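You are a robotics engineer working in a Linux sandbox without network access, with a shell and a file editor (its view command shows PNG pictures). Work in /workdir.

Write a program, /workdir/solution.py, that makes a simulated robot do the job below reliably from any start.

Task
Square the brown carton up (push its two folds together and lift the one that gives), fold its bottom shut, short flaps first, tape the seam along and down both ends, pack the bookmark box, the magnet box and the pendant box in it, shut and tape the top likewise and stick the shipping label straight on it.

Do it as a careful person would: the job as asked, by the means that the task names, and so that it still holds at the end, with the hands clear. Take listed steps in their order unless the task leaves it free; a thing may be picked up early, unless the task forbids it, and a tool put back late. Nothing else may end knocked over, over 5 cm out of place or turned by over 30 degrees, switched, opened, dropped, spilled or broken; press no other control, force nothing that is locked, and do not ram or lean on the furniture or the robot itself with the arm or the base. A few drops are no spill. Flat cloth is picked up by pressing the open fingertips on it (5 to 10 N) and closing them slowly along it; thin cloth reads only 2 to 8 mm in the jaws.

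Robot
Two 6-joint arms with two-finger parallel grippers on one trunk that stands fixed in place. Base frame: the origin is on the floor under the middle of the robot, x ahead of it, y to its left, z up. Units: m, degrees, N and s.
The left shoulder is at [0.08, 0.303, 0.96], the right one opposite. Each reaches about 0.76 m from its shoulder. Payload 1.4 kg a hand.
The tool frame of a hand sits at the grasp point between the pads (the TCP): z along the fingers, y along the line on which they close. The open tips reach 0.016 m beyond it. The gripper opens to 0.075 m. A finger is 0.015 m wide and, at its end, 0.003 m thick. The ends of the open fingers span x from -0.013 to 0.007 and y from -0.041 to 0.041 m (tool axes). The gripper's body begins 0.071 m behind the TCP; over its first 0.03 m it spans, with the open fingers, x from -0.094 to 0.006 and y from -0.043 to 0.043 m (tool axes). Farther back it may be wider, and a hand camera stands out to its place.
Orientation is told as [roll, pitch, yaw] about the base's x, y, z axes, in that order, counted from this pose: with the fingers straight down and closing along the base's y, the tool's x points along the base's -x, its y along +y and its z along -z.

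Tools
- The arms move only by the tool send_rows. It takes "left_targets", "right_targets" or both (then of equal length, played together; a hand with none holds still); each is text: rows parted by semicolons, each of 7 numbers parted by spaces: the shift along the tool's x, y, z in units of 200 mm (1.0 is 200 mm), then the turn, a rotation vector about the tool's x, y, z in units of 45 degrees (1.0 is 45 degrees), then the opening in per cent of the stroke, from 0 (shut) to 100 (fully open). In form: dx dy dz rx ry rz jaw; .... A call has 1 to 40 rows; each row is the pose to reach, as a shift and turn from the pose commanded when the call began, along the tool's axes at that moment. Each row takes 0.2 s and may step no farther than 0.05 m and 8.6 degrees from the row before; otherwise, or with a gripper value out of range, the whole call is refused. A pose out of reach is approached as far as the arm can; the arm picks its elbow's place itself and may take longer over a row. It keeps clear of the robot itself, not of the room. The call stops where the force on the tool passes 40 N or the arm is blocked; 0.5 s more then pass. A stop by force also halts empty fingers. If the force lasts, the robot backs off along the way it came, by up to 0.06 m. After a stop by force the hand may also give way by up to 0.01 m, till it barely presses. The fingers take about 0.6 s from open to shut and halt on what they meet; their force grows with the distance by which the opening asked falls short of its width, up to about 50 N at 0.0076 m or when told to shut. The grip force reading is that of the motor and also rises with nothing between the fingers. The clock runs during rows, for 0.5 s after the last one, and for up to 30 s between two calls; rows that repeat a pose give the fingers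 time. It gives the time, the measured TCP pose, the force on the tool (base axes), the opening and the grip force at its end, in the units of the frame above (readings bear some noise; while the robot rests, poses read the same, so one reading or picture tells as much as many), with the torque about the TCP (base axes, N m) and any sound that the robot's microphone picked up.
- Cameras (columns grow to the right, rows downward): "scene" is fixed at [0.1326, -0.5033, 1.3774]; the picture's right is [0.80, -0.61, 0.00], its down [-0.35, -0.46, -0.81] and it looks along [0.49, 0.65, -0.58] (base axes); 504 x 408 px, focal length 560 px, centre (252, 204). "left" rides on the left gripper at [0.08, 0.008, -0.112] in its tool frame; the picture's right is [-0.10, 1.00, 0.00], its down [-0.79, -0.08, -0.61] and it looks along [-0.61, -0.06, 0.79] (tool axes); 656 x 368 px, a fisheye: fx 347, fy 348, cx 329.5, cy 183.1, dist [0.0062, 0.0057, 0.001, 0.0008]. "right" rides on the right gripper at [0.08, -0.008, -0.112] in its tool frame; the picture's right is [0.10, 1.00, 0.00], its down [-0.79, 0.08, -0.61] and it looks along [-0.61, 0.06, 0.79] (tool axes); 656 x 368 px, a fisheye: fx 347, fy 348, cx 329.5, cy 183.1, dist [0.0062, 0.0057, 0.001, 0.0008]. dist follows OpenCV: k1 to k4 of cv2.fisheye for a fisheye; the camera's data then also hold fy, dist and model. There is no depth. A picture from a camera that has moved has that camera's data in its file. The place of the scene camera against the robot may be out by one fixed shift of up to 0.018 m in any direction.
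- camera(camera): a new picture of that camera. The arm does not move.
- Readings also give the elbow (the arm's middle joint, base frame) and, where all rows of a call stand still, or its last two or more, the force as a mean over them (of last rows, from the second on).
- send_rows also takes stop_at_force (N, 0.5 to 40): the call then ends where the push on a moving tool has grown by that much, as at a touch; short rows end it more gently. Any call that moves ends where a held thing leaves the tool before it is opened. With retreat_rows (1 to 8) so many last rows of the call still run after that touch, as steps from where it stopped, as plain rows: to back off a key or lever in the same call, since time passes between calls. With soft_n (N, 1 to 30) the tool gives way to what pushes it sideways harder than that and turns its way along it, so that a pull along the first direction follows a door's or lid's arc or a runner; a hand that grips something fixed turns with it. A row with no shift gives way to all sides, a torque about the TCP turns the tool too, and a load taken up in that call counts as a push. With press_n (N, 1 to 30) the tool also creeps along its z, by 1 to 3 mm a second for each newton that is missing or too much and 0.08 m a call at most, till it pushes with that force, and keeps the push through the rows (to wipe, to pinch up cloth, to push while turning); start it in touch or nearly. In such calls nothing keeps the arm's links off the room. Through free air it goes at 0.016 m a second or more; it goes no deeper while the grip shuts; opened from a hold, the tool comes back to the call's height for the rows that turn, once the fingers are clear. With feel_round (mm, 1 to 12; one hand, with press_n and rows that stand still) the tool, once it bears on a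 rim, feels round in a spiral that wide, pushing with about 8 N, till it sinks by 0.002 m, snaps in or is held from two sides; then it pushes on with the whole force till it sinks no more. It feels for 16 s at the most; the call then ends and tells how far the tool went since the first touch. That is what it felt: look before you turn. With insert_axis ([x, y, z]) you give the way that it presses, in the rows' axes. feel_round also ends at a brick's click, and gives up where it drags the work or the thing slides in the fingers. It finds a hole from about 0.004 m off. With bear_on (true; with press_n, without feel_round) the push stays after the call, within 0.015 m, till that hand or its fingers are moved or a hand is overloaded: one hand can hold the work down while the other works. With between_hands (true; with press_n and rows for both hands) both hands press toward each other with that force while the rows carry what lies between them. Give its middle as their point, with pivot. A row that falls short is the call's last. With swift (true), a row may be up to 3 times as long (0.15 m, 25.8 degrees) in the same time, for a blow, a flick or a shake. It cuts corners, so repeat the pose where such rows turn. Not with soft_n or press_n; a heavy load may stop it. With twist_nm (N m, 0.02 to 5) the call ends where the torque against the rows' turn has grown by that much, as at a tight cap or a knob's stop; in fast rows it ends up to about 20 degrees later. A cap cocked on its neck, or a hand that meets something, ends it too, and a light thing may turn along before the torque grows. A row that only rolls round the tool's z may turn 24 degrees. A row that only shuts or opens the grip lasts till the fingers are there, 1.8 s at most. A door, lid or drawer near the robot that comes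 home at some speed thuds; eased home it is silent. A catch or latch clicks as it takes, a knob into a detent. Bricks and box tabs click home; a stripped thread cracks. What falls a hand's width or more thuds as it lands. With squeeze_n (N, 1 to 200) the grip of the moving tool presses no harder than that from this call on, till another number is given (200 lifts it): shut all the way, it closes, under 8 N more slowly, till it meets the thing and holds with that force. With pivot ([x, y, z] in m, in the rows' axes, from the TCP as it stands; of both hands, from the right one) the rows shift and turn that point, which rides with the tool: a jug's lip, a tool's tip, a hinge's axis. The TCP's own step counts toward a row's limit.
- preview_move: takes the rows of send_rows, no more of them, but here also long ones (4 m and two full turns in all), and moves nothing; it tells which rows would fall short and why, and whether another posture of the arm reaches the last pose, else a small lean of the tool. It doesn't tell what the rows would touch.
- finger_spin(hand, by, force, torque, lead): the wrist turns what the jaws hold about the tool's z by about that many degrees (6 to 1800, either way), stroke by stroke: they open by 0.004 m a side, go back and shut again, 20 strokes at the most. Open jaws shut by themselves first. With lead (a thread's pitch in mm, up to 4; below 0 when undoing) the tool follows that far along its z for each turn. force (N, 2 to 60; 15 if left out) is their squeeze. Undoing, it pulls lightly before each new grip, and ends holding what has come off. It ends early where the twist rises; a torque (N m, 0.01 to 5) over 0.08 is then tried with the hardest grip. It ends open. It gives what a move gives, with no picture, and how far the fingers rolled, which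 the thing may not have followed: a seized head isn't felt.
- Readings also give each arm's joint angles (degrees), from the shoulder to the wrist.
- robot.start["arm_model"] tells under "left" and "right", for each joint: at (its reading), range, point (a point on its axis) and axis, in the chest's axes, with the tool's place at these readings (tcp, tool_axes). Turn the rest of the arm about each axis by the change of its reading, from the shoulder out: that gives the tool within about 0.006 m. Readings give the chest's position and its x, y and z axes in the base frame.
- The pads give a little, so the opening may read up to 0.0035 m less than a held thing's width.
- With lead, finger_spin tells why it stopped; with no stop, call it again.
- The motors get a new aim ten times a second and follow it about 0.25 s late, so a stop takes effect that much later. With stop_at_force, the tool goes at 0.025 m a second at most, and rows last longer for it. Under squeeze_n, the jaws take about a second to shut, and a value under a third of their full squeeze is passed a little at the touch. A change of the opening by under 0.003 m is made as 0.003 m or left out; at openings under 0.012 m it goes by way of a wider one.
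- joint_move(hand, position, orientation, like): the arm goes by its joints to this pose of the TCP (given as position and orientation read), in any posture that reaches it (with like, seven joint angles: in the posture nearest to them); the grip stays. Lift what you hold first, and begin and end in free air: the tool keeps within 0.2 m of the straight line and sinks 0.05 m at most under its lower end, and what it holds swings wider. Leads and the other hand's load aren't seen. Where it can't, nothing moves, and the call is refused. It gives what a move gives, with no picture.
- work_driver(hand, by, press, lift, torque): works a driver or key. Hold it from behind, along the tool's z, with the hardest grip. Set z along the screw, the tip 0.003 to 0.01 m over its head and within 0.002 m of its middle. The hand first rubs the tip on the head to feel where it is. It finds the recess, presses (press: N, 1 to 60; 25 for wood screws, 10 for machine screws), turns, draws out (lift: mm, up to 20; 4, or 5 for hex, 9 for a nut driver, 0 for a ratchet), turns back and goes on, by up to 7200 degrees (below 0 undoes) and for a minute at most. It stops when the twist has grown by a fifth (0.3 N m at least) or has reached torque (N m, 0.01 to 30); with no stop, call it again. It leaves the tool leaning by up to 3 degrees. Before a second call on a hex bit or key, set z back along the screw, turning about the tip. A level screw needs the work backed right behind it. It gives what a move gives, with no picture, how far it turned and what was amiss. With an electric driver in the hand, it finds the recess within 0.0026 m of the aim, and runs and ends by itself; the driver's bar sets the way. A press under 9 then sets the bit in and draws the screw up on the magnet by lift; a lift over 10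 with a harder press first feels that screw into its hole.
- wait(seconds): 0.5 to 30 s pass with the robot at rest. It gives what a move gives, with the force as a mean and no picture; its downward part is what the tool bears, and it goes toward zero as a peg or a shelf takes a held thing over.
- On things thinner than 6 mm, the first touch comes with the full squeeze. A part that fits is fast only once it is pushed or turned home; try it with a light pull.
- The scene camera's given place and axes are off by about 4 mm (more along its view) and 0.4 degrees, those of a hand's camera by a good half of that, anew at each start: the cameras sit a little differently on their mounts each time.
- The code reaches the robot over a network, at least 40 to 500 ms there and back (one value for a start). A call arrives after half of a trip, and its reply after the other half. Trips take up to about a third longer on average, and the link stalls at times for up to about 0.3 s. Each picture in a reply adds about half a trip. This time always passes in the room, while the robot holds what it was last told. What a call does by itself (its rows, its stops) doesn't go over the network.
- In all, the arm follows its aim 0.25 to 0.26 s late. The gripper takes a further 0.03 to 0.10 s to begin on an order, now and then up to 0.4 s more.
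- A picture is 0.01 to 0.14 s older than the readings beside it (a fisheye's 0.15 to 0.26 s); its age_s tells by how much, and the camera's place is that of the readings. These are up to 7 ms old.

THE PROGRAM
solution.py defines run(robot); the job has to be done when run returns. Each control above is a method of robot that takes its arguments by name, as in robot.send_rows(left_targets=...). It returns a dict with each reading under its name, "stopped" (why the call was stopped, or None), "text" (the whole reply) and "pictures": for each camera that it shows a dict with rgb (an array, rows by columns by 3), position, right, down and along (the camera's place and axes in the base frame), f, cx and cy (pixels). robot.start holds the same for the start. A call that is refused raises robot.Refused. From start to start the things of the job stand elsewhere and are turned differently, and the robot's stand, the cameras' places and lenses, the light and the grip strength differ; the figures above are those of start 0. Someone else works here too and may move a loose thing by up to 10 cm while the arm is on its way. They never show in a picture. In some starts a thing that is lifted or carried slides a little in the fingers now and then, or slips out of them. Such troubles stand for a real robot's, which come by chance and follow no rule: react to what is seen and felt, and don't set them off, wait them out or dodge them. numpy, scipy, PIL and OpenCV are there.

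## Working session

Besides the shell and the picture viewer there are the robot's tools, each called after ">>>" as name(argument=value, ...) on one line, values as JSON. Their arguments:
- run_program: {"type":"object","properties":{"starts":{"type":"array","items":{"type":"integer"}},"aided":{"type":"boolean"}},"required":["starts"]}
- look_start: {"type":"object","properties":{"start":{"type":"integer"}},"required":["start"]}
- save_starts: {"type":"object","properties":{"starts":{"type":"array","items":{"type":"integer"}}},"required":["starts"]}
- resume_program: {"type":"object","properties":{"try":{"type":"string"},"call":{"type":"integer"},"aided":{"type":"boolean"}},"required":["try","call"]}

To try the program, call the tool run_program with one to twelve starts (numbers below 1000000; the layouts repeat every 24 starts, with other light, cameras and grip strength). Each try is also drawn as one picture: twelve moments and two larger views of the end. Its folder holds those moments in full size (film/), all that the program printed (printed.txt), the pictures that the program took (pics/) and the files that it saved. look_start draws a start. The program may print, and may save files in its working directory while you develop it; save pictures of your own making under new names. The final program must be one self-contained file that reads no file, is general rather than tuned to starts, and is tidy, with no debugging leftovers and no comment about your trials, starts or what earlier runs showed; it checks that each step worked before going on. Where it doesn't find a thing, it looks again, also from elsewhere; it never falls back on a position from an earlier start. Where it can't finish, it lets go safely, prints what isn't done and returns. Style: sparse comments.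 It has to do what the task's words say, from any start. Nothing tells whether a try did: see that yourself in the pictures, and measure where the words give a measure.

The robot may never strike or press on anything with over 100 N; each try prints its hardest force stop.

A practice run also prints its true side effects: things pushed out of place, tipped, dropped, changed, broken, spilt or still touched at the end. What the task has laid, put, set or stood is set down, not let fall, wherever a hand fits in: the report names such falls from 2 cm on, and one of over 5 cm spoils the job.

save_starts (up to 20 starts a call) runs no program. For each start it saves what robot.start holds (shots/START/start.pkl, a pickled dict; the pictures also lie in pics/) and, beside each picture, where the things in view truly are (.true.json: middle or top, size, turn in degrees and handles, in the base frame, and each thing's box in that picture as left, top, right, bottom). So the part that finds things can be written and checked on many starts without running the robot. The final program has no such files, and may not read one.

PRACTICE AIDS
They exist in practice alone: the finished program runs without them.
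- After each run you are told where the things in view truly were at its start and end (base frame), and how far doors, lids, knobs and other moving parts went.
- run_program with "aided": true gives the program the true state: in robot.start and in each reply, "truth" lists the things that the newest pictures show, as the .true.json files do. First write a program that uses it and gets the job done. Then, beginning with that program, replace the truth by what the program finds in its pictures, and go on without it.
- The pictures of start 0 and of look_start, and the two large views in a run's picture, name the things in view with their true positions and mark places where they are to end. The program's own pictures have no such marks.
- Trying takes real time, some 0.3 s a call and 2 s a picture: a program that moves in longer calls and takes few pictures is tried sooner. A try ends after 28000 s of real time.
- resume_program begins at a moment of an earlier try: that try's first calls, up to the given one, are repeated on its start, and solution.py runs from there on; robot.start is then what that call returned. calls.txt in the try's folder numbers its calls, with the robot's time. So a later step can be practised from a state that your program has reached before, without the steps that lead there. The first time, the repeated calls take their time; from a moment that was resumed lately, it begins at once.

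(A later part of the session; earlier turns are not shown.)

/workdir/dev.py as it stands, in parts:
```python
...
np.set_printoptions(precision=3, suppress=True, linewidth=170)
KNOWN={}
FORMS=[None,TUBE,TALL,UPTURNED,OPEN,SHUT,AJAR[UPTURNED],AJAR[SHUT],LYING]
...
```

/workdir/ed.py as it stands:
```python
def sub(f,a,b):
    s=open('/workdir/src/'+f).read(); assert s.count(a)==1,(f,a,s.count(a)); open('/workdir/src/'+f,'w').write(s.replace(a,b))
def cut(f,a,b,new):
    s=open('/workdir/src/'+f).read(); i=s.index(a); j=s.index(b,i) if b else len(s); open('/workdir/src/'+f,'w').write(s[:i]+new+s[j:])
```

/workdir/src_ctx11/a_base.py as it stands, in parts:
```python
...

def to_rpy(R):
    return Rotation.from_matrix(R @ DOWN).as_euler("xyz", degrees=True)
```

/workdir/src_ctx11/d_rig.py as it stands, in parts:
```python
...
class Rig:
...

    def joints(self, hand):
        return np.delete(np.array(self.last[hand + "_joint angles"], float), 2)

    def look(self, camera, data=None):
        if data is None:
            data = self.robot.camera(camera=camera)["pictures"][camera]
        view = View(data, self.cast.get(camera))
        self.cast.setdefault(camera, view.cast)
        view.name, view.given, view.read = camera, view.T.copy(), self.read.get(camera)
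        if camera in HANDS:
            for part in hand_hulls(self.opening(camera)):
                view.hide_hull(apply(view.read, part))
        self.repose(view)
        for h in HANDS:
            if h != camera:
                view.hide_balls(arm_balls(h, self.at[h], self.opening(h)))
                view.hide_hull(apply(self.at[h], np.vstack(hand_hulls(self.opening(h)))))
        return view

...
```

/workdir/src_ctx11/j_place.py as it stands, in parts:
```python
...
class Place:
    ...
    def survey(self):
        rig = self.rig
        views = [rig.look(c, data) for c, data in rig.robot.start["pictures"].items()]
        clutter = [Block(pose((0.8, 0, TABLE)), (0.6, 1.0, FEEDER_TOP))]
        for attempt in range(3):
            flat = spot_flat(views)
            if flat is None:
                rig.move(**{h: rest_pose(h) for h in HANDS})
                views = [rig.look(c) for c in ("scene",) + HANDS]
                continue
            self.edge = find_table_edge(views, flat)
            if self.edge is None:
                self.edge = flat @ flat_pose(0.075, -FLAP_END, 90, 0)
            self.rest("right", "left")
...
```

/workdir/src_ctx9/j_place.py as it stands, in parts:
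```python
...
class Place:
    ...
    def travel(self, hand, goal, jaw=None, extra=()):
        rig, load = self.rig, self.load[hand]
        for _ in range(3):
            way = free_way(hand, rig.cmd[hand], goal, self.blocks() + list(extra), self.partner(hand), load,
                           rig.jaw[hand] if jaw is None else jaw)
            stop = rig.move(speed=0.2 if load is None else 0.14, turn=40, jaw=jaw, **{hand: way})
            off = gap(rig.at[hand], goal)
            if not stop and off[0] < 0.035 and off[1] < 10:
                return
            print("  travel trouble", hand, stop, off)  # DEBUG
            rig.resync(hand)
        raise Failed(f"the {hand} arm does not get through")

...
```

```bash
cd /workdir && cut -c1-200 dry.out; cat > /tmp/e.py <<'E'
from ed import *
cut('a_base.py','\n\ndef to_rpy(R):',None,'')
cut('d_rig.py','    def joints(self, hand):','    def look(','')
sub('j_place.py','''        for attempt in range(3):
            flat = spot_flat''','''        for _ in range(3):
            flat = spot_flat''')
E
python3 /tmp/e.py; sed -i 's/^KNOWN={}/KNOWN={}\ndef to_rpy(R): return Rotation.from_matrix(R @ DOWN).as_euler("xyz", degrees=True)/' dev.py; python3 build.py; ./go.sh; cat solution.py
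```

```text
 0 cpu 81 sim 807 calls 318 ok pitch [20, 20] D (472 -80 -84)  (0, -1, 30, 0) 0.049 
 1 cpu 70 sim 796 calls 316 ok pitch [20, 20] D (368 -144 -83)  (0, -1, 30, 0) 0.042 
 2 cpu 53 sim 796 calls 318 ok pitch [20, 20] D (389 -149 -88)  (0, -1, 30, 0) 0.047 
 3 cpu 55 sim 814 calls 316 ok pitch [20, 20] D (398 -144 -89)  (-24, -1, 38, 15) 0.003 
 4 cpu 59 sim 817 calls 326 ok pitch [20, 20] D (467 -149 -102)  (0, -1, 30, 0) 0.014 
 5 cpu 62 sim 829 calls 330 ok pitch [36, 20] D (463 -113 -98)  (0, -1, 30, 0) 0.048 
 6 cpu 50 sim 800 calls 316 ok pitch [20, 20] D (486 -110 -78)  (-12, -1, 30, 0) 0.028 
 7 cpu 49 sim 806 calls 316 ok pitch [20, 28] D (501 -120 -65)  (0, -1, 30, 0) 0.035 
 8 cpu 49 sim 804 calls 314 ok pitch [20, 20] D (392 -156 -71)  (-24, -1, 38, 8) 0.010 
 9 cpu 51 sim 814 calls 326 ok pitch [20, 20] D (531 -217 -93)  (0, -1, 30, 0) 0.027 
10 cpu 52 sim 812 calls 327 ok pitch [20, 20] D (503 -151 -81)  (12, -1, 30, 0) 0.022 
11 cpu 45 sim 791 calls 314 ok pitch [20, 20] D (435 -125 -90)  (0, -1, 30, 0) 0.036 
12 cpu 56 sim 797 calls 316 ok pitch [20, 20] D (435 -115 -90)  (0, -1, 30, 0) 0.046 
13 cpu 70 sim 818 calls 324 ok pitch [20, 20] D (411 -218 -98)  (0, -1, 30, 0) 0.038 
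14 cpu 59 sim 795 calls 314 ok pitch [20, 20] D (388 -163 -96)  (0, -1, 30, 0) 0.052 
15 cpu 51 sim 786 calls 304 ok pitch [20, 20] D (394 -163 -69)  (0, -1, 30, 0) 0.024 
16 cpu 59 sim 819 calls 321 ok pitch [36, 20] D (466 -146 -100)  (0, -1, 30, 0) 0.047 
17 cpu 54 sim 824 calls 326 ok pitch [36, 20] D (456 -178 -117)  (0, -1, 30, 0) 0.036 
     9 odd: squaring :OUT OF REACH right [ 26.  55.  58.  89. 130.  73.] .. squaring :OUT OF REACH right [ 25.  52.  62.  88. 132.  72.]
18 cpu 50 sim 798 calls 316 ok pitch [20, 20] D (460 -147 -74)  (0, -1, 30, 0) 0.049 
19 cpu 56 sim 817 calls 325 ok pitch [20, 20] D (435 -115 -90)  (0, -1, 30, 0) 0.046 
20 cpu 48 sim 795 calls 318 ok pitch [20, 20] D (482 -113 -90)  (0, -1, 30, 0) 0.048 
21 cpu 47 sim 797 calls 313 ok pitch [36, 12] D (399 -133 -110)  (-12, -1, 30, 0) 0.029 
22 cpu 2 sim 0 calls 0 FAILED in making room: there is no place to work on the carton make_room choose_station
23 cpu 41 sim 822 calls 326 ok pitch [20, 20] D (475 -189 -85)  (0, -1, 30, 0) 0.043 
unused []
undefined []
2315 lines; longest 145
import sys; sys.path.insert(0,'/workdir')
from dev import *
def run(robot):
    devrun(robot)
```

>>> run_program(starts=[27,26,28,29,31,33,34,35,38,39,37,32], aided=true)

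```text
start 27: the program ran to its end; ended at 1389 s after 625 calls; force stops 0; side effects: none; picture: runs/065_start27/film.png
truly, at the start (base frame, m): brown carton middle [0.396, -0.034, 0.742], turned -89.0 degrees; bookmark box middle [0.454, 0.222, 0.751], turned 93.0 degrees; brown carton inside top [0.352, -0.035, 0.818], turned -89.0 degrees; magnet box middle [0.348, 0.168, 0.755], turned 49.0 degrees; pendant box middle [0.577, -0.185, 0.757], turned 68.0 degrees; shipping label middle [0.563, 0.077, 0.815], turned -55.0 degrees; brown carton back bottom flap middle [0.311, -0.186, 0.751], turned to 0.0 degrees (shut 90.0, open 0.0); brown carton right bottom flap middle [0.316, -0.221, 0.744], turned to -0.0 degrees (shut 90.0, open 0.0); brown carton back wall middle [0.4, -0.184, 0.751], turned to 178.0 degrees (shut 90.0, open 0.0); brown carton front bottom flap middle [0.308, -0.036, 0.742], turned to 0.0 degrees (shut 90.0, open 0.0); brown carton left bottom flap middle [0.311, -0.001, 0.748], turned to 0.0 degrees (shut 90.0, open 0.0); brown carton right wall middle [0.401, -0.219, 0.744], turned to 2.0 degrees (shut 90.0, open 0.0); brown carton left wall middle [0.396, 0.001, 0.748], turned to 2.0 degrees (shut 90.0, open 0.0); brown carton back top flap middle [0.489, -0.182, 0.751], turned to 0.0 degrees (shut 90.0, open 0.0); brown carton right top flap middle [0.486, -0.217, 0.744], turned to -0.0 degrees (shut 90.0, open 0.0); brown carton left top flap middle [0.48, 0.003, 0.748], turned to 0.0 degrees (shut 90.0, open 0.0)
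truly, at the end (base frame, m): brown carton middle [0.506, -0.127, 0.792], turned -91.0 degrees; shipping label middle [0.596, 0.088, 0.815], turned -60.0 degrees; brown carton front top flap middle [0.468, -0.126, 0.843], turned to 90.2 degrees (shut 90.0, open 0.0); brown carton back top flap middle [0.391, -0.13, 0.843], turned to 90.3 degrees (shut 90.0, open 0.0); brown carton right top flap middle [0.426, -0.202, 0.839], turned to 90.0 degrees (shut 90.0, open 0.0); brown carton left top flap middle [0.432, -0.054, 0.839], turned to 90.0 degrees (shut 90.0, open 0.0); brown carton back wall middle [0.353, -0.129, 0.792], turned to 92.2 degrees (shut 90.0, open 0.0); brown carton right wall middle [0.427, -0.24, 0.792], turned to 87.8 degrees (shut 90.0, open 0.0); brown carton left wall middle [0.432, -0.016, 0.792], turned to 87.8 degrees (shut 90.0, open 0.0); label feeder middle [0.59, 0.093, 0.777], turned -56.0 degrees; leaflet middle [0.79, -0.227, 0.873], turned -94.0 degrees
truly, parts that move: brown carton back bottom flap turns from 90 (shut) to 0 (open) degrees: 0 at the start, -1.5 to 90.3 on the way, 90.1 at the end; brown carton right bottom flap turns from 90 (shut) to 0 (open) degrees: -0 at the start, -0 to 142.3 on the way, 89.7 at the end; brown carton back wall turns from 90 (shut) to 0 (open) degrees: 178 at the start, 45 to 178 on the way, 92.2 at the end; brown carton front bottom flap turns from 90 (shut) to 0 (open) degrees: 0 at the start, -0.8 to 90.3 on the way, 90.2 at the end; brown carton left bottom flap turns from 90 (shut) to 0 (open) degrees: 0 at the start, 0 to 143 on the way, 89.7 at the end; brown carton right wall turns from 90 (shut) to 0 (open) degrees: 2 at the start, 2 to 135 on the way, 87.8 at the end; brown carton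 left wall turns from 90 (shut) to 0 (open) degrees: 2 at the start, 2 to 135 on the way, 87.8 at the end; brown carton back top flap turns from 90 (shut) to 0 (open) degrees: 0 at the start, -0.6 to 90.3 on the way, 90.3 at the end

start 26: the program ran to its end; ended at 743 s after 399 calls; force stops 0; side effects: magnet box was let fall 2 cm into its place; picture: runs/065_start26/film.png
truly, at the start (base frame, m): brown carton middle [0.387, -0.099, 0.742], turned -88.0 degrees; bookmark box middle [0.514, 0.237, 0.751], turned 109.0 degrees; brown carton inside top [0.343, -0.101, 0.818], turned -88.0 degrees; magnet box middle [0.372, 0.143, 0.755], turned 20.0 degrees; pendant box middle [0.52, 0.079, 0.757], turned 164.0 degrees; shipping label middle [0.649, 0.108, 0.815], turned -101.0 degrees; brown carton left bottom flap middle [0.301, -0.067, 0.748], turned to 0.0 degrees (shut 90.0, open 0.0); brown carton front bottom flap middle [0.299, -0.102, 0.742], turned to 0.0 degrees (shut 90.0, open 0.0); brown carton left wall middle [0.386, -0.064, 0.748], turned to 2.0 degrees (shut 90.0, open 0.0); brown carton back bottom flap middle [0.305, -0.252, 0.751], turned to 0.0 degrees (shut 90.0, open 0.0); brown carton back wall middle [0.394, -0.249, 0.751], turned to 178.0 degrees (shut 90.0, open 0.0); brown carton left top flap middle [0.471, -0.06, 0.748], turned to 0.0 degrees (shut 90.0, open 0.0); brown carton front top flap middle [0.476, -0.095, 0.742], turned to 0.0 degrees (shut 90.0, open 0.0); brown carton right bottom flap middle [0.31, -0.287, 0.744], turned to -0.0 degrees (shut 90.0, open 0.0); brown carton right wall middle [0.395, -0.284, 0.744], turned to 2.0 degrees (shut 90.0, open 0.0); brown carton back top flap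 middle [0.482, -0.245, 0.751], turned to 0.0 degrees (shut 90.0, open 0.0)
truly, at the end (base frame, m): brown carton middle [0.513, -0.106, 0.792], turned -88.0 degrees; bookmark box middle [0.481, -0.113, 0.758], turned 89.0 degrees; brown carton inside top [0.436, -0.109, 0.748], turned -88.0 degrees; magnet box middle [0.417, -0.108, 0.762], turned -88.0 degrees; pendant box middle [0.52, 0.079, 0.757], turned 164.0 degrees; shipping label middle [0.649, 0.108, 0.815], turned -101.0 degrees; brown carton left top flap middle [0.432, -0.001, 0.877], turned to 1.0 degrees (shut 90.0, open 0.0); brown carton left wall middle [0.432, 0.0, 0.792], turned to 87.5 degrees (shut 90.0, open 0.0); brown carton right top flap middle [0.44, -0.223, 0.877], turned to 1.5 degrees (shut 90.0, open 0.0); label feeder middle [0.675, 0.103, 0.777], turned -101.0 degrees; brown carton front top flap middle [0.513, -0.106, 0.881], turned to -0.4 degrees (shut 90.0, open 0.0); brown carton left bottom flap middle [0.435, -0.038, 0.746], turned to 89.9 degrees (shut 90.0, open 0.0); brown carton back top flap middle [0.36, -0.117, 0.881], turned to 0.9 degrees (shut 90.0, open 0.0); brown carton front bottom flap middle [0.475, -0.107, 0.742], turned to 90.2 degrees (shut 90.0, open 0.0); brown carton right wall middle [0.44, -0.224, 0.792], turned to 87.5 degrees (shut 90.0, open 0.0); brown carton back wall middle [0.359, -0.117, 0.792], turned to 92.5 degrees (shut 90.0, open 0.0)
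truly, parts that move: brown carton left bottom flap turns from 90 (shut) to 0 (open) degrees: 0 at the start, 0 to 141.2 on the way, 89.9 at the end; brown carton front bottom flap turns from 90 (shut) to 0 (open) degrees: 0 at the start, -0.8 to 90.3 on the way, 90.2 at the end; brown carton left wall turns from 90 (shut) to 0 (open) degrees: 2 at the start, 2 to 135 on the way, 87.5 at the end; brown carton back bottom flap turns from 90 (shut) to 0 (open) degrees: 0 at the start, -1.5 to 90.3 on the way, 90.2 at the end; brown carton back wall turns from 90 (shut) to 0 (open) degrees: 178 at the start, 45 to 178 on the way, 92.5 at the end; brown carton left top flap turns from 90 (shut) to 0 (open) degrees: 0 at the start, 0 to 1 on the way, 1 at the end; brown carton front top flap turns from 90 (shut) to 0 (open) degrees: 0 at the start, -0.5 to 1.1 on the way, -0.4 at the end; brown carton right bottom flap turns from 90 (shut) to 0 (open) degrees: -0 at the start, -0 to 145.4 on the way, 89.9 at the end

start 28: the program ran to its end; ended at 1111 s after 562 calls; force stops 0; side effects: none; picture: runs/065_start28/film.png
truly, at the start (base frame, m): bookmark box middle [0.491, 0.227, 0.751], turned 0.0 degrees; brown carton inside top [0.464, -0.071, 0.818], turned -113.0 degrees; magnet box middle [0.386, 0.135, 0.755], turned -134.0 degrees; pendant box middle [0.547, 0.106, 0.757], turned 30.0 degrees; shipping label middle [0.649, 0.19, 0.815], turned -75.0 degrees; brown carton back bottom flap middle [0.366, -0.193, 0.751], turned to 0.0 degrees (shut 90.0, open 0.0); brown carton right bottom flap middle [0.356, -0.227, 0.744], turned to -0.0 degrees (shut 90.0, open 0.0); brown carton front bottom flap middle [0.424, -0.054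, 0.742], turned to 0.0 degrees (shut 90.0, open 0.0); brown carton back wall middle [0.448, -0.227, 0.751], turned to 178.0 degrees (shut 90.0, open 0.0); brown carton left bottom flap middle [0.441, -0.024, 0.748], turned to 0.0 degrees (shut 90.0, open 0.0); brown carton right wall middle [0.434, -0.26, 0.744], turned to 2.0 degrees (shut 90.0, open 0.0); brown carton left wall middle [0.519, -0.056, 0.748], turned to 2.0 degrees (shut 90.0, open 0.0); brown carton back top flap middle [0.53, -0.261, 0.751], turned to 0.0 degrees (shut 90.0, open 0.0); brown carton right top flap middle [0.513, -0.292, 0.744], turned to -0.0 degrees (shut 90.0, open 0.0); brown carton front top flap middle [0.587, -0.123, 0.742], turned to 0.0 degrees (shut 90.0, open 0.0); brown carton left top flap middle [0.597, -0.089, 0.748], turned to 0.0 degrees (shut 90.0, open 0.0)
truly, at the end (base frame, m): brown carton middle [0.514, -0.122, 0.792], turned -90.0 degrees; shipping label middle [0.417, -0.135, 0.845], turned -178.0 degrees; brown carton right top flap middle [0.437, -0.198, 0.839], turned to 90.0 degrees (shut 90.0, open 0.0); brown carton back top flap middle [0.399, -0.126, 0.843], turned to 90.3 degrees (shut 90.0, open 0.0); brown carton right wall middle [0.438, -0.236, 0.792], turned to 88.8 degrees (shut 90.0, open 0.0); brown carton front top flap middle [0.476, -0.122, 0.843], turned to 90.1 degrees (shut 90.0, open 0.0); brown carton back wall middle [0.361, -0.126, 0.792], turned to 91.2 degrees (shut 90.0, open 0.0); brown carton left top flap middle [0.438, -0.05, 0.839], turned to 90.0 degrees (shut 90.0, open 0.0); red tape gun middle [0.589, -0.391, 0.769], turned 20.0 degrees; label feeder middle [0.674, 0.196, 0.777], turned -75.0 degrees
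truly, parts that move: brown carton back bottom flap turns from 90 (shut) to 0 (open) degrees: 0 at the start, -0.2 to 90.3 on the way, 90.2 at the end; brown carton right bottom flap turns from 90 (shut) to 0 (open) degrees: -0 at the start, -0 to 142.8 on the way, 89.7 at the end; brown carton front bottom flap turns from 90 (shut) to 0 (open) degrees: 0 at the start, -0.9 to 90.3 on the way, 90.2 at the end; brown carton back wall turns from 90 (shut) to 0 (open) degrees: 178 at the start, 45 to 178 on the way, 91.2 at the end; brown carton left bottom flap turns from 90 (shut) to 0 (open) degrees: 0 at the start, 0 to 140 on the way, 89.7 at the end; brown carton right wall turns from 90 (shut) to 0 (open) degrees: 2 at the start, 2 to 135 on the way, 88.8 at the end; brown carton left wall turns from 90 (shut) to 0 (open) degrees: 2 at the start, 2 to 135 on the way, 88.8 at the end; brown carton back top flap turns from 90 (shut) to 0 (open) degrees: 0 at the start, 0 to 90.3 on the way, 90.3 at the end

start 29: the program ran to its end; ended at 633 s after 351 calls; force stops 0; side effects: none; picture: runs/065_start29/film.png
truly, at the start (base frame, m): bookmark box middle [0.465, 0.306, 0.751], turned -47.0 degrees; brown carton inside top [0.474, 0.053, 0.818], turned -123.0 degrees; magnet box middle [0.335, 0.264, 0.755], turned 115.0 degrees; pendant box middle [0.671, 0.118, 0.757], turned 124.0 degrees; shipping label middle [0.643, 0.242, 0.815], turned -87.0 degrees; brown carton back bottom flap middle [0.355, -0.048, 0.751], turned to 0.0 degrees (shut 90.0, open 0.0); brown carton right bottom flap middle [0.339, -0.08, 0.744], turned to -0.0 degrees (shut 90.0, open 0.0); brown carton back wall middle [0.429, -0.097, 0.751], turned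 to 178.0 degrees (shut 90.0, open 0.0); brown carton right wall middle [0.41, -0.127, 0.744], turned to 2.0 degrees (shut 90.0, open 0.0); brown carton front bottom flap middle [0.437, 0.077, 0.742], turned to 0.0 degrees (shut 90.0, open 0.0); brown carton left bottom flap middle [0.46, 0.104, 0.748], turned to 0.0 degrees (shut 90.0, open 0.0); brown carton right top flap middle [0.481, -0.173, 0.744], turned to -0.0 degrees (shut 90.0, open 0.0); brown carton back top flap middle [0.503, -0.146, 0.751], turned to 0.0 degrees (shut 90.0, open 0.0); brown carton left wall middle [0.531, 0.057, 0.748], turned to 2.0 degrees (shut 90.0, open 0.0); brown carton front top flap middle [0.586, -0.021, 0.742], turned to 0.0 degrees (shut 90.0, open 0.0); brown carton left top flap middle [0.602, 0.011, 0.748], turned to 0.0 degrees (shut 90.0, open 0.0)
truly, at the end (base frame, m): brown carton middle [0.585, 0.096, 0.742], turned -124.0 degrees; bookmark box middle [0.315, -0.326, 0.751], turned -74.0 degrees; brown carton inside top [0.548, 0.121, 0.818], turned -124.0 degrees; magnet box middle [0.335, 0.264, 0.755], turned 115.0 degrees; pendant box middle [0.727, 0.168, 0.757], turned 144.0 degrees; shipping label middle [0.662, 0.263, 0.815], turned -87.0 degrees; brown carton back bottom flap middle [0.428, 0.023, 0.757], turned to 0.1 degrees (shut 90.0, open 0.0); brown carton right bottom flap middle [0.411, -0.009, 0.748], turned to 0.1 degrees (shut 90.0, open 0.0); brown carton back wall middle [0.501, -0.027, 0.757], turned to 175.6 degrees (shut 90.0, open 0.0); brown carton right wall middle [0.481, -0.057, 0.748], turned to 4.4 degrees (shut 90.0, open 0.0); brown carton front bottom flap middle [0.512, 0.146, 0.742], turned to 0.2 degrees (shut 90.0, open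 0.0); brown carton left bottom flap middle [0.535, 0.173, 0.751], turned to 0.0 degrees (shut 90.0, open 0.0); brown carton back top flap middle [0.575, -0.077, 0.757], turned to 0.1 degrees (shut 90.0, open 0.0); brown carton left wall middle [0.605, 0.126, 0.751], turned to 4.4 degrees (shut 90.0, open 0.0); brown carton right top flap middle [0.551, -0.104, 0.747], turned to -0.1 degrees (shut 90.0, open 0.0); brown carton front top flap middle [0.659, 0.046, 0.742], turned to 0.0 degrees (shut 90.0, open 0.0)
truly, parts that move: brown carton back bottom flap turns from 90 (shut) to 0 (open) degrees: 0 at the start, 0 to 0.1 on the way, 0.1 at the end; brown carton right bottom flap turns from 90 (shut) to 0 (open) degrees: -0 at the start, -0 to 0.1 on the way, 0.1 at the end; brown carton back wall turns from 90 (shut) to 0 (open) degrees: 178 at the start, 145 to 178 on the way, 175.6 at the end; brown carton right wall turns from 90 (shut) to 0 (open) degrees: 2 at the start, 2 to 35.1 on the way, 4.4 at the end; brown carton front bottom flap turns from 90 (shut) to 0 (open) degrees: 0 at the start, 0 to 0.2 on the way, 0.2 at the end; brown carton left bottom flap turns from 90 (shut) to 0 (open) degrees: 0 at the start, 0 to 0 on the way, 0 at the end; brown carton right top flap turns from 90 (shut) to 0 (open) degrees: -0 at the start, -0.1 to -0 on the way, -0.1 at the end; brown carton back top flap turns from 90 (shut) to 0 (open) degrees: 0 at the start, 0 to 0.1 on the way, 0.1 at the end

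start 31: the program ran to its end; ended at 1300 s after 681 calls; force stops 0; side effects: none; picture: runs/065_start31/film.png
truly, at the start (base frame, m): brown carton middle [0.463, -0.038, 0.742], turned -65.0 degrees; bookmark box middle [0.497, 0.217, 0.751], turned -86.0 degrees; brown carton inside top [0.423, -0.056, 0.818], turned -65.0 degrees; magnet box middle [0.415, 0.173, 0.755], turned -87.0 degrees; pendant box middle [0.624, 0.085, 0.757], turned -85.0 degrees; shipping label middle [0.593, 0.274, 0.815], turned -87.0 degrees; brown carton left bottom flap middle [0.371, -0.041, 0.748], turned to 0.0 degrees (shut 90.0, open 0.0); brown carton front bottom flap middle [0.383, -0.075, 0.742], turned to 0.0 degrees (shut 90.0, open 0.0); brown carton left wall middle [0.449, -0.006, 0.748], turned to 2.0 degrees (shut 90.0, open 0.0); brown carton back bottom flap middle [0.445, -0.211, 0.751], turned to 0.0 degrees (shut 90.0, open 0.0); brown carton right bottom flap middle [0.463, -0.241, 0.744], turned to -0.0 degrees (shut 90.0, open 0.0); brown carton back wall middle [0.526, -0.174, 0.751], turned to 178.0 degrees (shut 90.0, open 0.0); brown carton left top flap middle [0.526, 0.03, 0.748], turned to 0.0 degrees (shut 90.0, open 0.0); brown carton front top flap middle [0.544, -0.001, 0.742], turned to 0.0 degrees (shut 90.0, open 0.0); brown carton back top flap middle [0.607, -0.137, 0.751], turned to 0.0 degrees (shut 90.0, open 0.0); label feeder middle [0.619, 0.275, 0.777], turned -87.0 degrees
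truly, at the end (base frame, m): brown carton middle [0.514, -0.127, 0.792], turned -91.0 degrees; shipping label middle [0.415, -0.13, 0.845], turned -180.0 degrees; brown carton right top flap middle [0.434, -0.201, 0.839], turned to 90.0 degrees (shut 90.0, open 0.0); brown carton back top flap middle [0.399, -0.129, 0.843], turned to 90.3 degrees (shut 90.0, open 0.0); brown carton right wall middle [0.435, -0.239, 0.792], turned to 87.9 degrees (shut 90.0, open 0.0); brown carton front top flap middle [0.476, -0.126, 0.843], turned to 90.2 degrees (shut 90.0, open 0.0); brown carton back wall middle [0.361, -0.128, 0.792], turned to 92.1 degrees (shut 90.0, open 0.0); brown carton left top flap middle [0.441, -0.054, 0.839], turned to 90.0 degrees (shut 90.0, open 0.0); label feeder middle [0.619, 0.275, 0.777], turned -87.0 degrees; brown carton left wall middle [0.44, -0.016, 0.792], turned to 87.9 degrees (shut 90.0, open 0.0); red tape gun middle [0.591, -0.425, 0.769], turned 14.0 degrees
truly, parts that move: brown carton left bottom flap turns from 90 (shut) to 0 (open) degrees: 0 at the start, 0 to 139.1 on the way, 89.8 at the end; brown carton front bottom flap turns from 90 (shut) to 0 (open) degrees: 0 at the start, -1.2 to 90.3 on the way, 90 at the end; brown carton left wall turns from 90 (shut) to 0 (open) degrees: 2 at the start, 2 to 135 on the way, 87.9 at the end; brown carton back bottom flap turns from 90 (shut) to 0 (open) degrees: 0 at the start, -1.5 to 90.3 on the way, 90 at the end; brown carton right bottom flap turns from 90 (shut) to 0 (open) degrees: -0 at the start, -0 to 143.5 on the way, 89.7 at the end; brown carton back wall turns from 90 (shut) to 0 (open) degrees: 178 at the start, 45 to 178 on the way, 92.1 at the end; brown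 carton left top flap turns from 90 (shut) to 0 (open) degrees: 0 at the start, 0 to 142.2 on the way, 90 at the end; brown carton front top flap turns from 90 (shut) to 0 (open) degrees: 0 at the start, -0.1 to 90.2 on the way, 90.2 at the end

start 33: the program ran to its end; ended at 1084 s after 547 calls; force stops 0; side effects: none; picture: runs/065_start33/film.png
truly, at the start (base frame, m): bookmark box middle [0.528, 0.163, 0.751], turned 90.0 degrees; brown carton inside top [0.487, -0.165, 0.818], turned -94.0 degrees; magnet box middle [0.43, 0.071, 0.755], turned -69.0 degrees; pendant box middle [0.714, -0.157, 0.757], turned -85.0 degrees; shipping label middle [0.685, 0.11, 0.815], turned -90.0 degrees; brown carton left bottom flap middle [0.449, -0.127, 0.748], turned to 0.0 degrees (shut 90.0, open 0.0); brown carton front bottom flap middle [0.443, -0.162, 0.742], turned to 0.0 degrees (shut 90.0, open 0.0); brown carton back bottom flap middle [0.433, -0.312, 0.751], turned to 0.0 degrees (shut 90.0, open 0.0); brown carton right bottom flap middle [0.435, -0.347, 0.744], turned to -0.0 degrees (shut 90.0, open 0.0); brown carton left wall middle [0.534, -0.133, 0.748], turned to 2.0 degrees (shut 90.0, open 0.0); brown carton back wall middle [0.522, -0.317, 0.751], turned to 178.0 degrees (shut 90.0, open 0.0); brown carton right wall middle [0.519, -0.353, 0.744], turned to 2.0 degrees (shut 90.0, open 0.0); brown carton left top flap middle [0.619, -0.138, 0.748], turned to 0.0 degrees (shut 90.0, open 0.0); brown carton front top flap middle [0.62, -0.174, 0.742], turned to 0.0 degrees (shut 90.0, open 0.0); label feeder middle [0.711, 0.11, 0.777], turned -90.0 degrees; brown carton back top flap middle [0.61, -0.323, 0.751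], turned to 0.0 degrees (shut 90.0, open 0.0)
truly, at the end (base frame, m): brown carton middle [0.551, -0.129, 0.792], turned -90.0 degrees; shipping label middle [0.452, -0.143, 0.845], turned -178.0 degrees; brown carton right top flap middle [0.473, -0.205, 0.839], turned to 90.0 degrees (shut 90.0, open 0.0); brown carton back top flap middle [0.435, -0.134, 0.843], turned to 90.3 degrees (shut 90.0, open 0.0); brown carton right wall middle [0.475, -0.244, 0.792], turned to 88.3 degrees (shut 90.0, open 0.0); brown carton front top flap middle [0.513, -0.129, 0.843], turned to 90.2 degrees (shut 90.0, open 0.0); brown carton back wall middle [0.397, -0.135, 0.792], turned to 91.7 degrees (shut 90.0, open 0.0); brown carton left top flap middle [0.474, -0.058, 0.839], turned to 90.0 degrees (shut 90.0, open 0.0); brown carton left wall middle [0.473, -0.02, 0.792], turned to 88.3 degrees (shut 90.0, open 0.0); red tape gun middle [0.583, -0.512, 0.769], turned 4.0 degrees
truly, parts that move: brown carton left bottom flap turns from 90 (shut) to 0 (open) degrees: 0 at the start, 0 to 140.7 on the way, 89.7 at the end; brown carton front bottom flap turns from 90 (shut) to 0 (open) degrees: 0 at the start, -0.8 to 90.3 on the way, 90.2 at the end; brown carton back bottom flap turns from 90 (shut) to 0 (open) degrees: 0 at the start, -1.5 to 90.3 on the way, 90 at the end; brown carton right bottom flap turns from 90 (shut) to 0 (open) degrees: -0 at the start, -0 to 142.8 on the way, 89.8 at the end; brown carton left wall turns from 90 (shut) to 0 (open) degrees: 2 at the start, 2 to 135 on the way, 88.3 at the end; brown carton back wall turns from 90 (shut) to 0 (open) degrees: 178 at the start, 45 to 178 on the way, 91.7 at the end; brown carton right wall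 turns from 90 (shut) to 0 (open) degrees: 2 at the start, 2 to 135 on the way, 88.3 at the end; brown carton left top flap turns from 90 (shut) to 0 (open) degrees: 0 at the start, 0 to 138.8 on the way, 90 at the end

start 34: the program ran to its end; ended at 309 s after 167 calls; force stops 0; side effects: none; picture: runs/065_start34/film.png
truly, at the start (base frame, m): brown carton middle [0.495, -0.102, 0.742], turned -81.0 degrees; bookmark box middle [0.375, 0.253, 0.751], turned 161.0 degrees; brown carton inside top [0.451, -0.109, 0.818], turned -81.0 degrees; magnet box middle [0.38, 0.098, 0.755], turned -7.0 degrees; pendant box middle [0.673, -0.086, 0.757], turned -177.0 degrees; shipping label middle [0.54, 0.227, 0.815], turned -113.0 degrees; brown carton left bottom flap middle [0.405, -0.081, 0.748], turned to 0.0 degrees (shut 90.0, open 0.0); brown carton front bottom flap middle [0.407, -0.116, 0.742], turned to 0.0 degrees (shut 90.0, open 0.0); brown carton back bottom flap middle [0.432, -0.264, 0.751], turned to 0.0 degrees (shut 90.0, open 0.0); brown carton left wall middle [0.489, -0.067, 0.748], turned to 2.0 degrees (shut 90.0, open 0.0); brown carton right bottom flap middle [0.442, -0.298, 0.744], turned to -0.0 degrees (shut 90.0, open 0.0); brown carton back wall middle [0.52, -0.25, 0.751], turned to 178.0 degrees (shut 90.0, open 0.0); label feeder middle [0.564, 0.217, 0.777], turned -113.0 degrees; brown carton left top flap middle [0.573, -0.053, 0.748], turned to 0.0 degrees (shut 90.0, open 0.0); brown carton front top flap middle [0.583, -0.087, 0.742], turned to 0.0 degrees (shut 90.0, open 0.0); brown carton back top flap middle [0.607, -0.235, 0.751], turned to 0.0 degrees (shut 90.0, open 0.0)
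truly, at the end (base frame, m): brown carton middle [0.438, -0.149, 0.742], turned -85.0 degrees; bookmark box middle [0.375, 0.253, 0.751], turned 161.0 degrees; magnet box middle [0.38, 0.098, 0.755], turned -7.0 degrees; pendant box middle [0.673, -0.086, 0.757], turned -177.0 degrees; shipping label middle [0.54, 0.227, 0.815], turned -113.0 degrees; brown carton right wall middle [0.447, -0.257, 0.819], turned to 92.6 degrees (shut 90.0, open 0.0); brown carton right bottom flap middle [0.362, -0.265, 0.819], turned to 0.0 degrees (shut 90.0, open 0.0); brown carton back wall middle [0.437, -0.142, 0.895], turned to 87.4 degrees (shut 90.0, open 0.0); brown carton back bottom flap middle [0.348, -0.15, 0.895], turned to 0.2 degrees (shut 90.0, open 0.0); brown carton right top flap middle [0.532, -0.25, 0.819], turned to 0.0 degrees (shut 90.0, open 0.0); brown carton back top flap middle [0.525, -0.135, 0.895], turned to 0.1 degrees (shut 90.0, open 0.0); brown carton front bottom flap middle [0.349, -0.157, 0.743], turned to 1.2 degrees (shut 90.0, open 0.0); brown carton front top flap middle [0.526, -0.142, 0.742], turned to 1.1 degrees (shut 90.0, open 0.0); red tape gun middle [0.464, -0.519, 0.769], turned 39.0 degrees; brown carton left wall middle [0.428, -0.035, 0.819], turned to 92.6 degrees (shut 90.0, open 0.0); brown carton left bottom flap middle [0.343, -0.042, 0.819], turned to -0.0 degrees (shut 90.0, open 0.0)
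truly, parts that move: brown carton left bottom flap turns from 90 (shut) to 0 (open) degrees: 0 at the start, 0 to 0 on the way, -0 at the end; brown carton front bottom flap turns from 90 (shut) to 0 (open) degrees: 0 at the start, 0 to 1.2 on the way, 1.2 at the end; brown carton back bottom flap turns from 90 (shut) to 0 (open) degrees: 0 at the start, 0 to 0.2 on the way, 0.2 at the end; brown carton left wall turns from 90 (shut) to 0 (open) degrees: 2 at the start, 2 to 135 on the way, 92.6 at the end; brown carton right bottom flap turns from 90 (shut) to 0 (open) degrees: -0 at the start, -0 to -0 on the way, 0 at the end; brown carton back wall turns from 90 (shut) to 0 (open) degrees: 178 at the start, 45 to 178 on the way, 87.4 at the end; brown carton left top flap turns from 90 (shut) to 0 (open) degrees: 0 at the start, 0 to 0 on the way, -0 at the end; brown carton front top flap turns from 90 (shut) to 0 (open) degrees: 0 at the start, 0 to 1.1 on the way, 1.1 at the end

start 35: the program ran to its end; ended at 1456 s after 630 calls; force stops 1, the hardest at 50 N; side effects: none; picture: runs/065_start35/film.png
truly, at the start (base frame, m): brown carton middle [0.435, -0.055, 0.742], turned -90.0 degrees; bookmark box middle [0.45, 0.175, 0.751], turned -93.0 degrees; brown carton inside top [0.39, -0.055, 0.818], turned -90.0 degrees; magnet box middle [0.344, 0.24, 0.755], turned 9.0 degrees; pendant box middle [0.613, -0.103, 0.757], turned 92.0 degrees; shipping label middle [0.585, 0.16, 0.815], turned -90.0 degrees; red tape gun middle [0.483, -0.466, 0.769], turned 2.0 degrees; brown carton left bottom flap middle [0.35, -0.02, 0.748], turned to 0.0 degrees (shut 90.0, open 0.0); brown carton left wall middle [0.435, -0.02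, 0.748], turned to 2.0 degrees (shut 90.0, open 0.0); brown carton front bottom flap middle [0.346, -0.055, 0.742], turned to 0.0 degrees (shut 90.0, open 0.0); label feeder middle [0.611, 0.16, 0.777], turned -90.0 degrees; brown carton left top flap middle [0.52, -0.02, 0.748], turned to 0.0 degrees (shut 90.0, open 0.0); brown carton right bottom flap middle [0.35, -0.24, 0.744], turned to -0.0 degrees (shut 90.0, open 0.0); brown carton front top flap middle [0.524, -0.055, 0.742], turned to 0.0 degrees (shut 90.0, open 0.0); brown carton right wall middle [0.435, -0.24, 0.744], turned to 2.0 degrees (shut 90.0, open 0.0); brown carton back bottom flap middle [0.346, -0.205, 0.751], turned to 0.0 degrees (shut 90.0, open 0.0)
truly, at the end (base frame, m): brown carton middle [0.512, -0.128, 0.792], turned -92.0 degrees; shipping label middle [0.412, -0.132, 0.845], turned 180.0 degrees; brown carton right top flap middle [0.432, -0.201, 0.839], turned to 90.0 degrees (shut 90.0, open 0.0); brown carton back top flap middle [0.397, -0.129, 0.843], turned to 90.3 degrees (shut 90.0, open 0.0); brown carton right wall middle [0.432, -0.24, 0.792], turned to 88.2 degrees (shut 90.0, open 0.0); brown carton front top flap middle [0.474, -0.127, 0.843], turned to 90.2 degrees (shut 90.0, open 0.0); brown carton back wall middle [0.359, -0.128, 0.792], turned to 91.8 degrees (shut 90.0, open 0.0); brown carton left top flap middle [0.439, -0.054, 0.839], turned to 90.0 degrees (shut 90.0, open 0.0); red tape gun middle [0.474, -0.465, 0.769], turned 3.0 degrees; brown carton left wall middle [0.439, -0.016, 0.792], turned to 88.2 degrees (shut 90.0, open 0.0); label feeder middle [0.612, 0.159, 0.777], turned -90.0 degrees
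truly, parts that move: brown carton left bottom flap turns from 90 (shut) to 0 (open) degrees: 0 at the start, 0 to 141.6 on the way, 89.7 at the end; brown carton left wall turns from 90 (shut) to 0 (open) degrees: 2 at the start, 2 to 135 on the way, 88.2 at the end; brown carton front bottom flap turns from 90 (shut) to 0 (open) degrees: 0 at the start, 0 to 90.3 on the way, 90.1 at the end; brown carton left top flap turns from 90 (shut) to 0 (open) degrees: 0 at the start, 0 to 140 on the way, 90 at the end; brown carton right bottom flap turns from 90 (shut) to 0 (open) degrees: -0 at the start, -0 to 144.1 on the way, 89.7 at the end; brown carton front top flap turns from 90 (shut) to 0 (open) degrees: 0 at the start, -0.6 to 90.3 on the way, 90.2 at the end; brown carton right wall turns from 90 (shut) to 0 (open) degrees: 2 at the start, 2 to 135 on the way, 88.2 at the end; brown carton back bottom flap turns from 90 (shut) to 0 (open) degrees: 0 at the start, 0 to 90.3 on the way, 90.2 at the end

start 38: the program ran to its end; ended at 1011 s after 540 calls; force stops 0; side effects: none; picture: runs/065_start38/film.png
truly, at the start (base frame, m): brown carton middle [0.395, -0.093, 0.742], turned -96.0 degrees; bookmark box middle [0.389, 0.255, 0.751], turned -167.0 degrees; brown carton inside top [0.35, -0.088, 0.818], turned -96.0 degrees; magnet box middle [0.371, 0.095, 0.755], turned -91.0 degrees; pendant box middle [0.568, -0.226, 0.757], turned 36.0 degrees; shipping label middle [0.558, 0.091, 0.815], turned -113.0 degrees; brown carton back bottom flap middle [0.291, -0.233, 0.751], turned to 0.0 degrees (shut 90.0, open 0.0); brown carton front bottom flap middle [0.306, -0.084, 0.742], turned to 0.0 degrees (shut 90.0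, open 0.0); brown carton left bottom flap middle [0.314, -0.049, 0.748], turned to 0.0 degrees (shut 90.0, open 0.0); brown carton back wall middle [0.379, -0.242, 0.751], turned to 178.0 degrees (shut 90.0, open 0.0); brown carton left wall middle [0.398, -0.058, 0.748], turned to 2.0 degrees (shut 90.0, open 0.0); brown carton back top flap middle [0.468, -0.251, 0.751], turned to 0.0 degrees (shut 90.0, open 0.0); brown carton front top flap middle [0.483, -0.102, 0.742], turned to 0.0 degrees (shut 90.0, open 0.0); brown carton left top flap middle [0.483, -0.067, 0.748], turned to 0.0 degrees (shut 90.0, open 0.0); label feeder middle [0.582, 0.081, 0.777], turned -113.0 degrees; red tape gun middle [0.462, -0.475, 0.769], turned 10.0 degrees
truly, at the end (base frame, m): brown carton middle [0.505, -0.121, 0.792], turned -91.0 degrees; shipping label middle [0.404, -0.124, 0.845], turned -180.0 degrees; brown carton right top flap middle [0.426, -0.196, 0.839], turned to 90.0 degrees (shut 90.0, open 0.0); brown carton back top flap middle [0.39, -0.124, 0.843], turned to 90.3 degrees (shut 90.0, open 0.0); brown carton right wall middle [0.427, -0.234, 0.792], turned to 87.9 degrees (shut 90.0, open 0.0); brown carton front top flap middle [0.467, -0.12, 0.843], turned to 90.2 degrees (shut 90.0, open 0.0); brown carton back wall middle [0.351, -0.124, 0.792], turned to 92.1 degrees (shut 90.0, open 0.0); brown carton left top flap middle [0.431, -0.049, 0.839], turned to 90.0 degrees (shut 90.0, open 0.0); red tape gun middle [0.465, -0.476, 0.769], turned 11.0 degrees; brown carton left wall middle [0.43, -0.01, 0.792], turned to 87.9 degrees (shut 90.0, open 0.0); label feeder middle [0.582, 0.08, 0.777], turned -113.0 degrees
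truly, parts that move: brown carton back bottom flap turns from 90 (shut) to 0 (open) degrees: 0 at the start, -1.5 to 90.3 on the way, 90 at the end; brown carton front bottom flap turns from 90 (shut) to 0 (open) degrees: 0 at the start, -1.7 to 90.3 on the way, 90.3 at the end; brown carton left bottom flap turns from 90 (shut) to 0 (open) degrees: 0 at the start, 0 to 140.4 on the way, 89.8 at the end; brown carton back wall turns from 90 (shut) to 0 (open) degrees: 178 at the start, 45 to 178 on the way, 92.1 at the end; brown carton left wall turns from 90 (shut) to 0 (open) degrees: 2 at the start, 2 to 135 on the way, 87.9 at the end; brown carton back top flap turns from 90 (shut) to 0 (open) degrees: 0 at the start, 0 to 90.3 on the way, 90.3 at the end; brown carton front top flap turns from 90 (shut) to 0 (open) degrees: 0 at the start, -1.2 to 90.3 on the way, 90.2 at the end; brown carton left top flap turns from 90 (shut) to 0 (open) degrees: 0 at the start, 0 to 141.6 on the way, 90 at the end

start 39: the program ran to its end; ended at 398 s after 212 calls; force stops 0; side effects: none; picture: runs/065_start39/film.png
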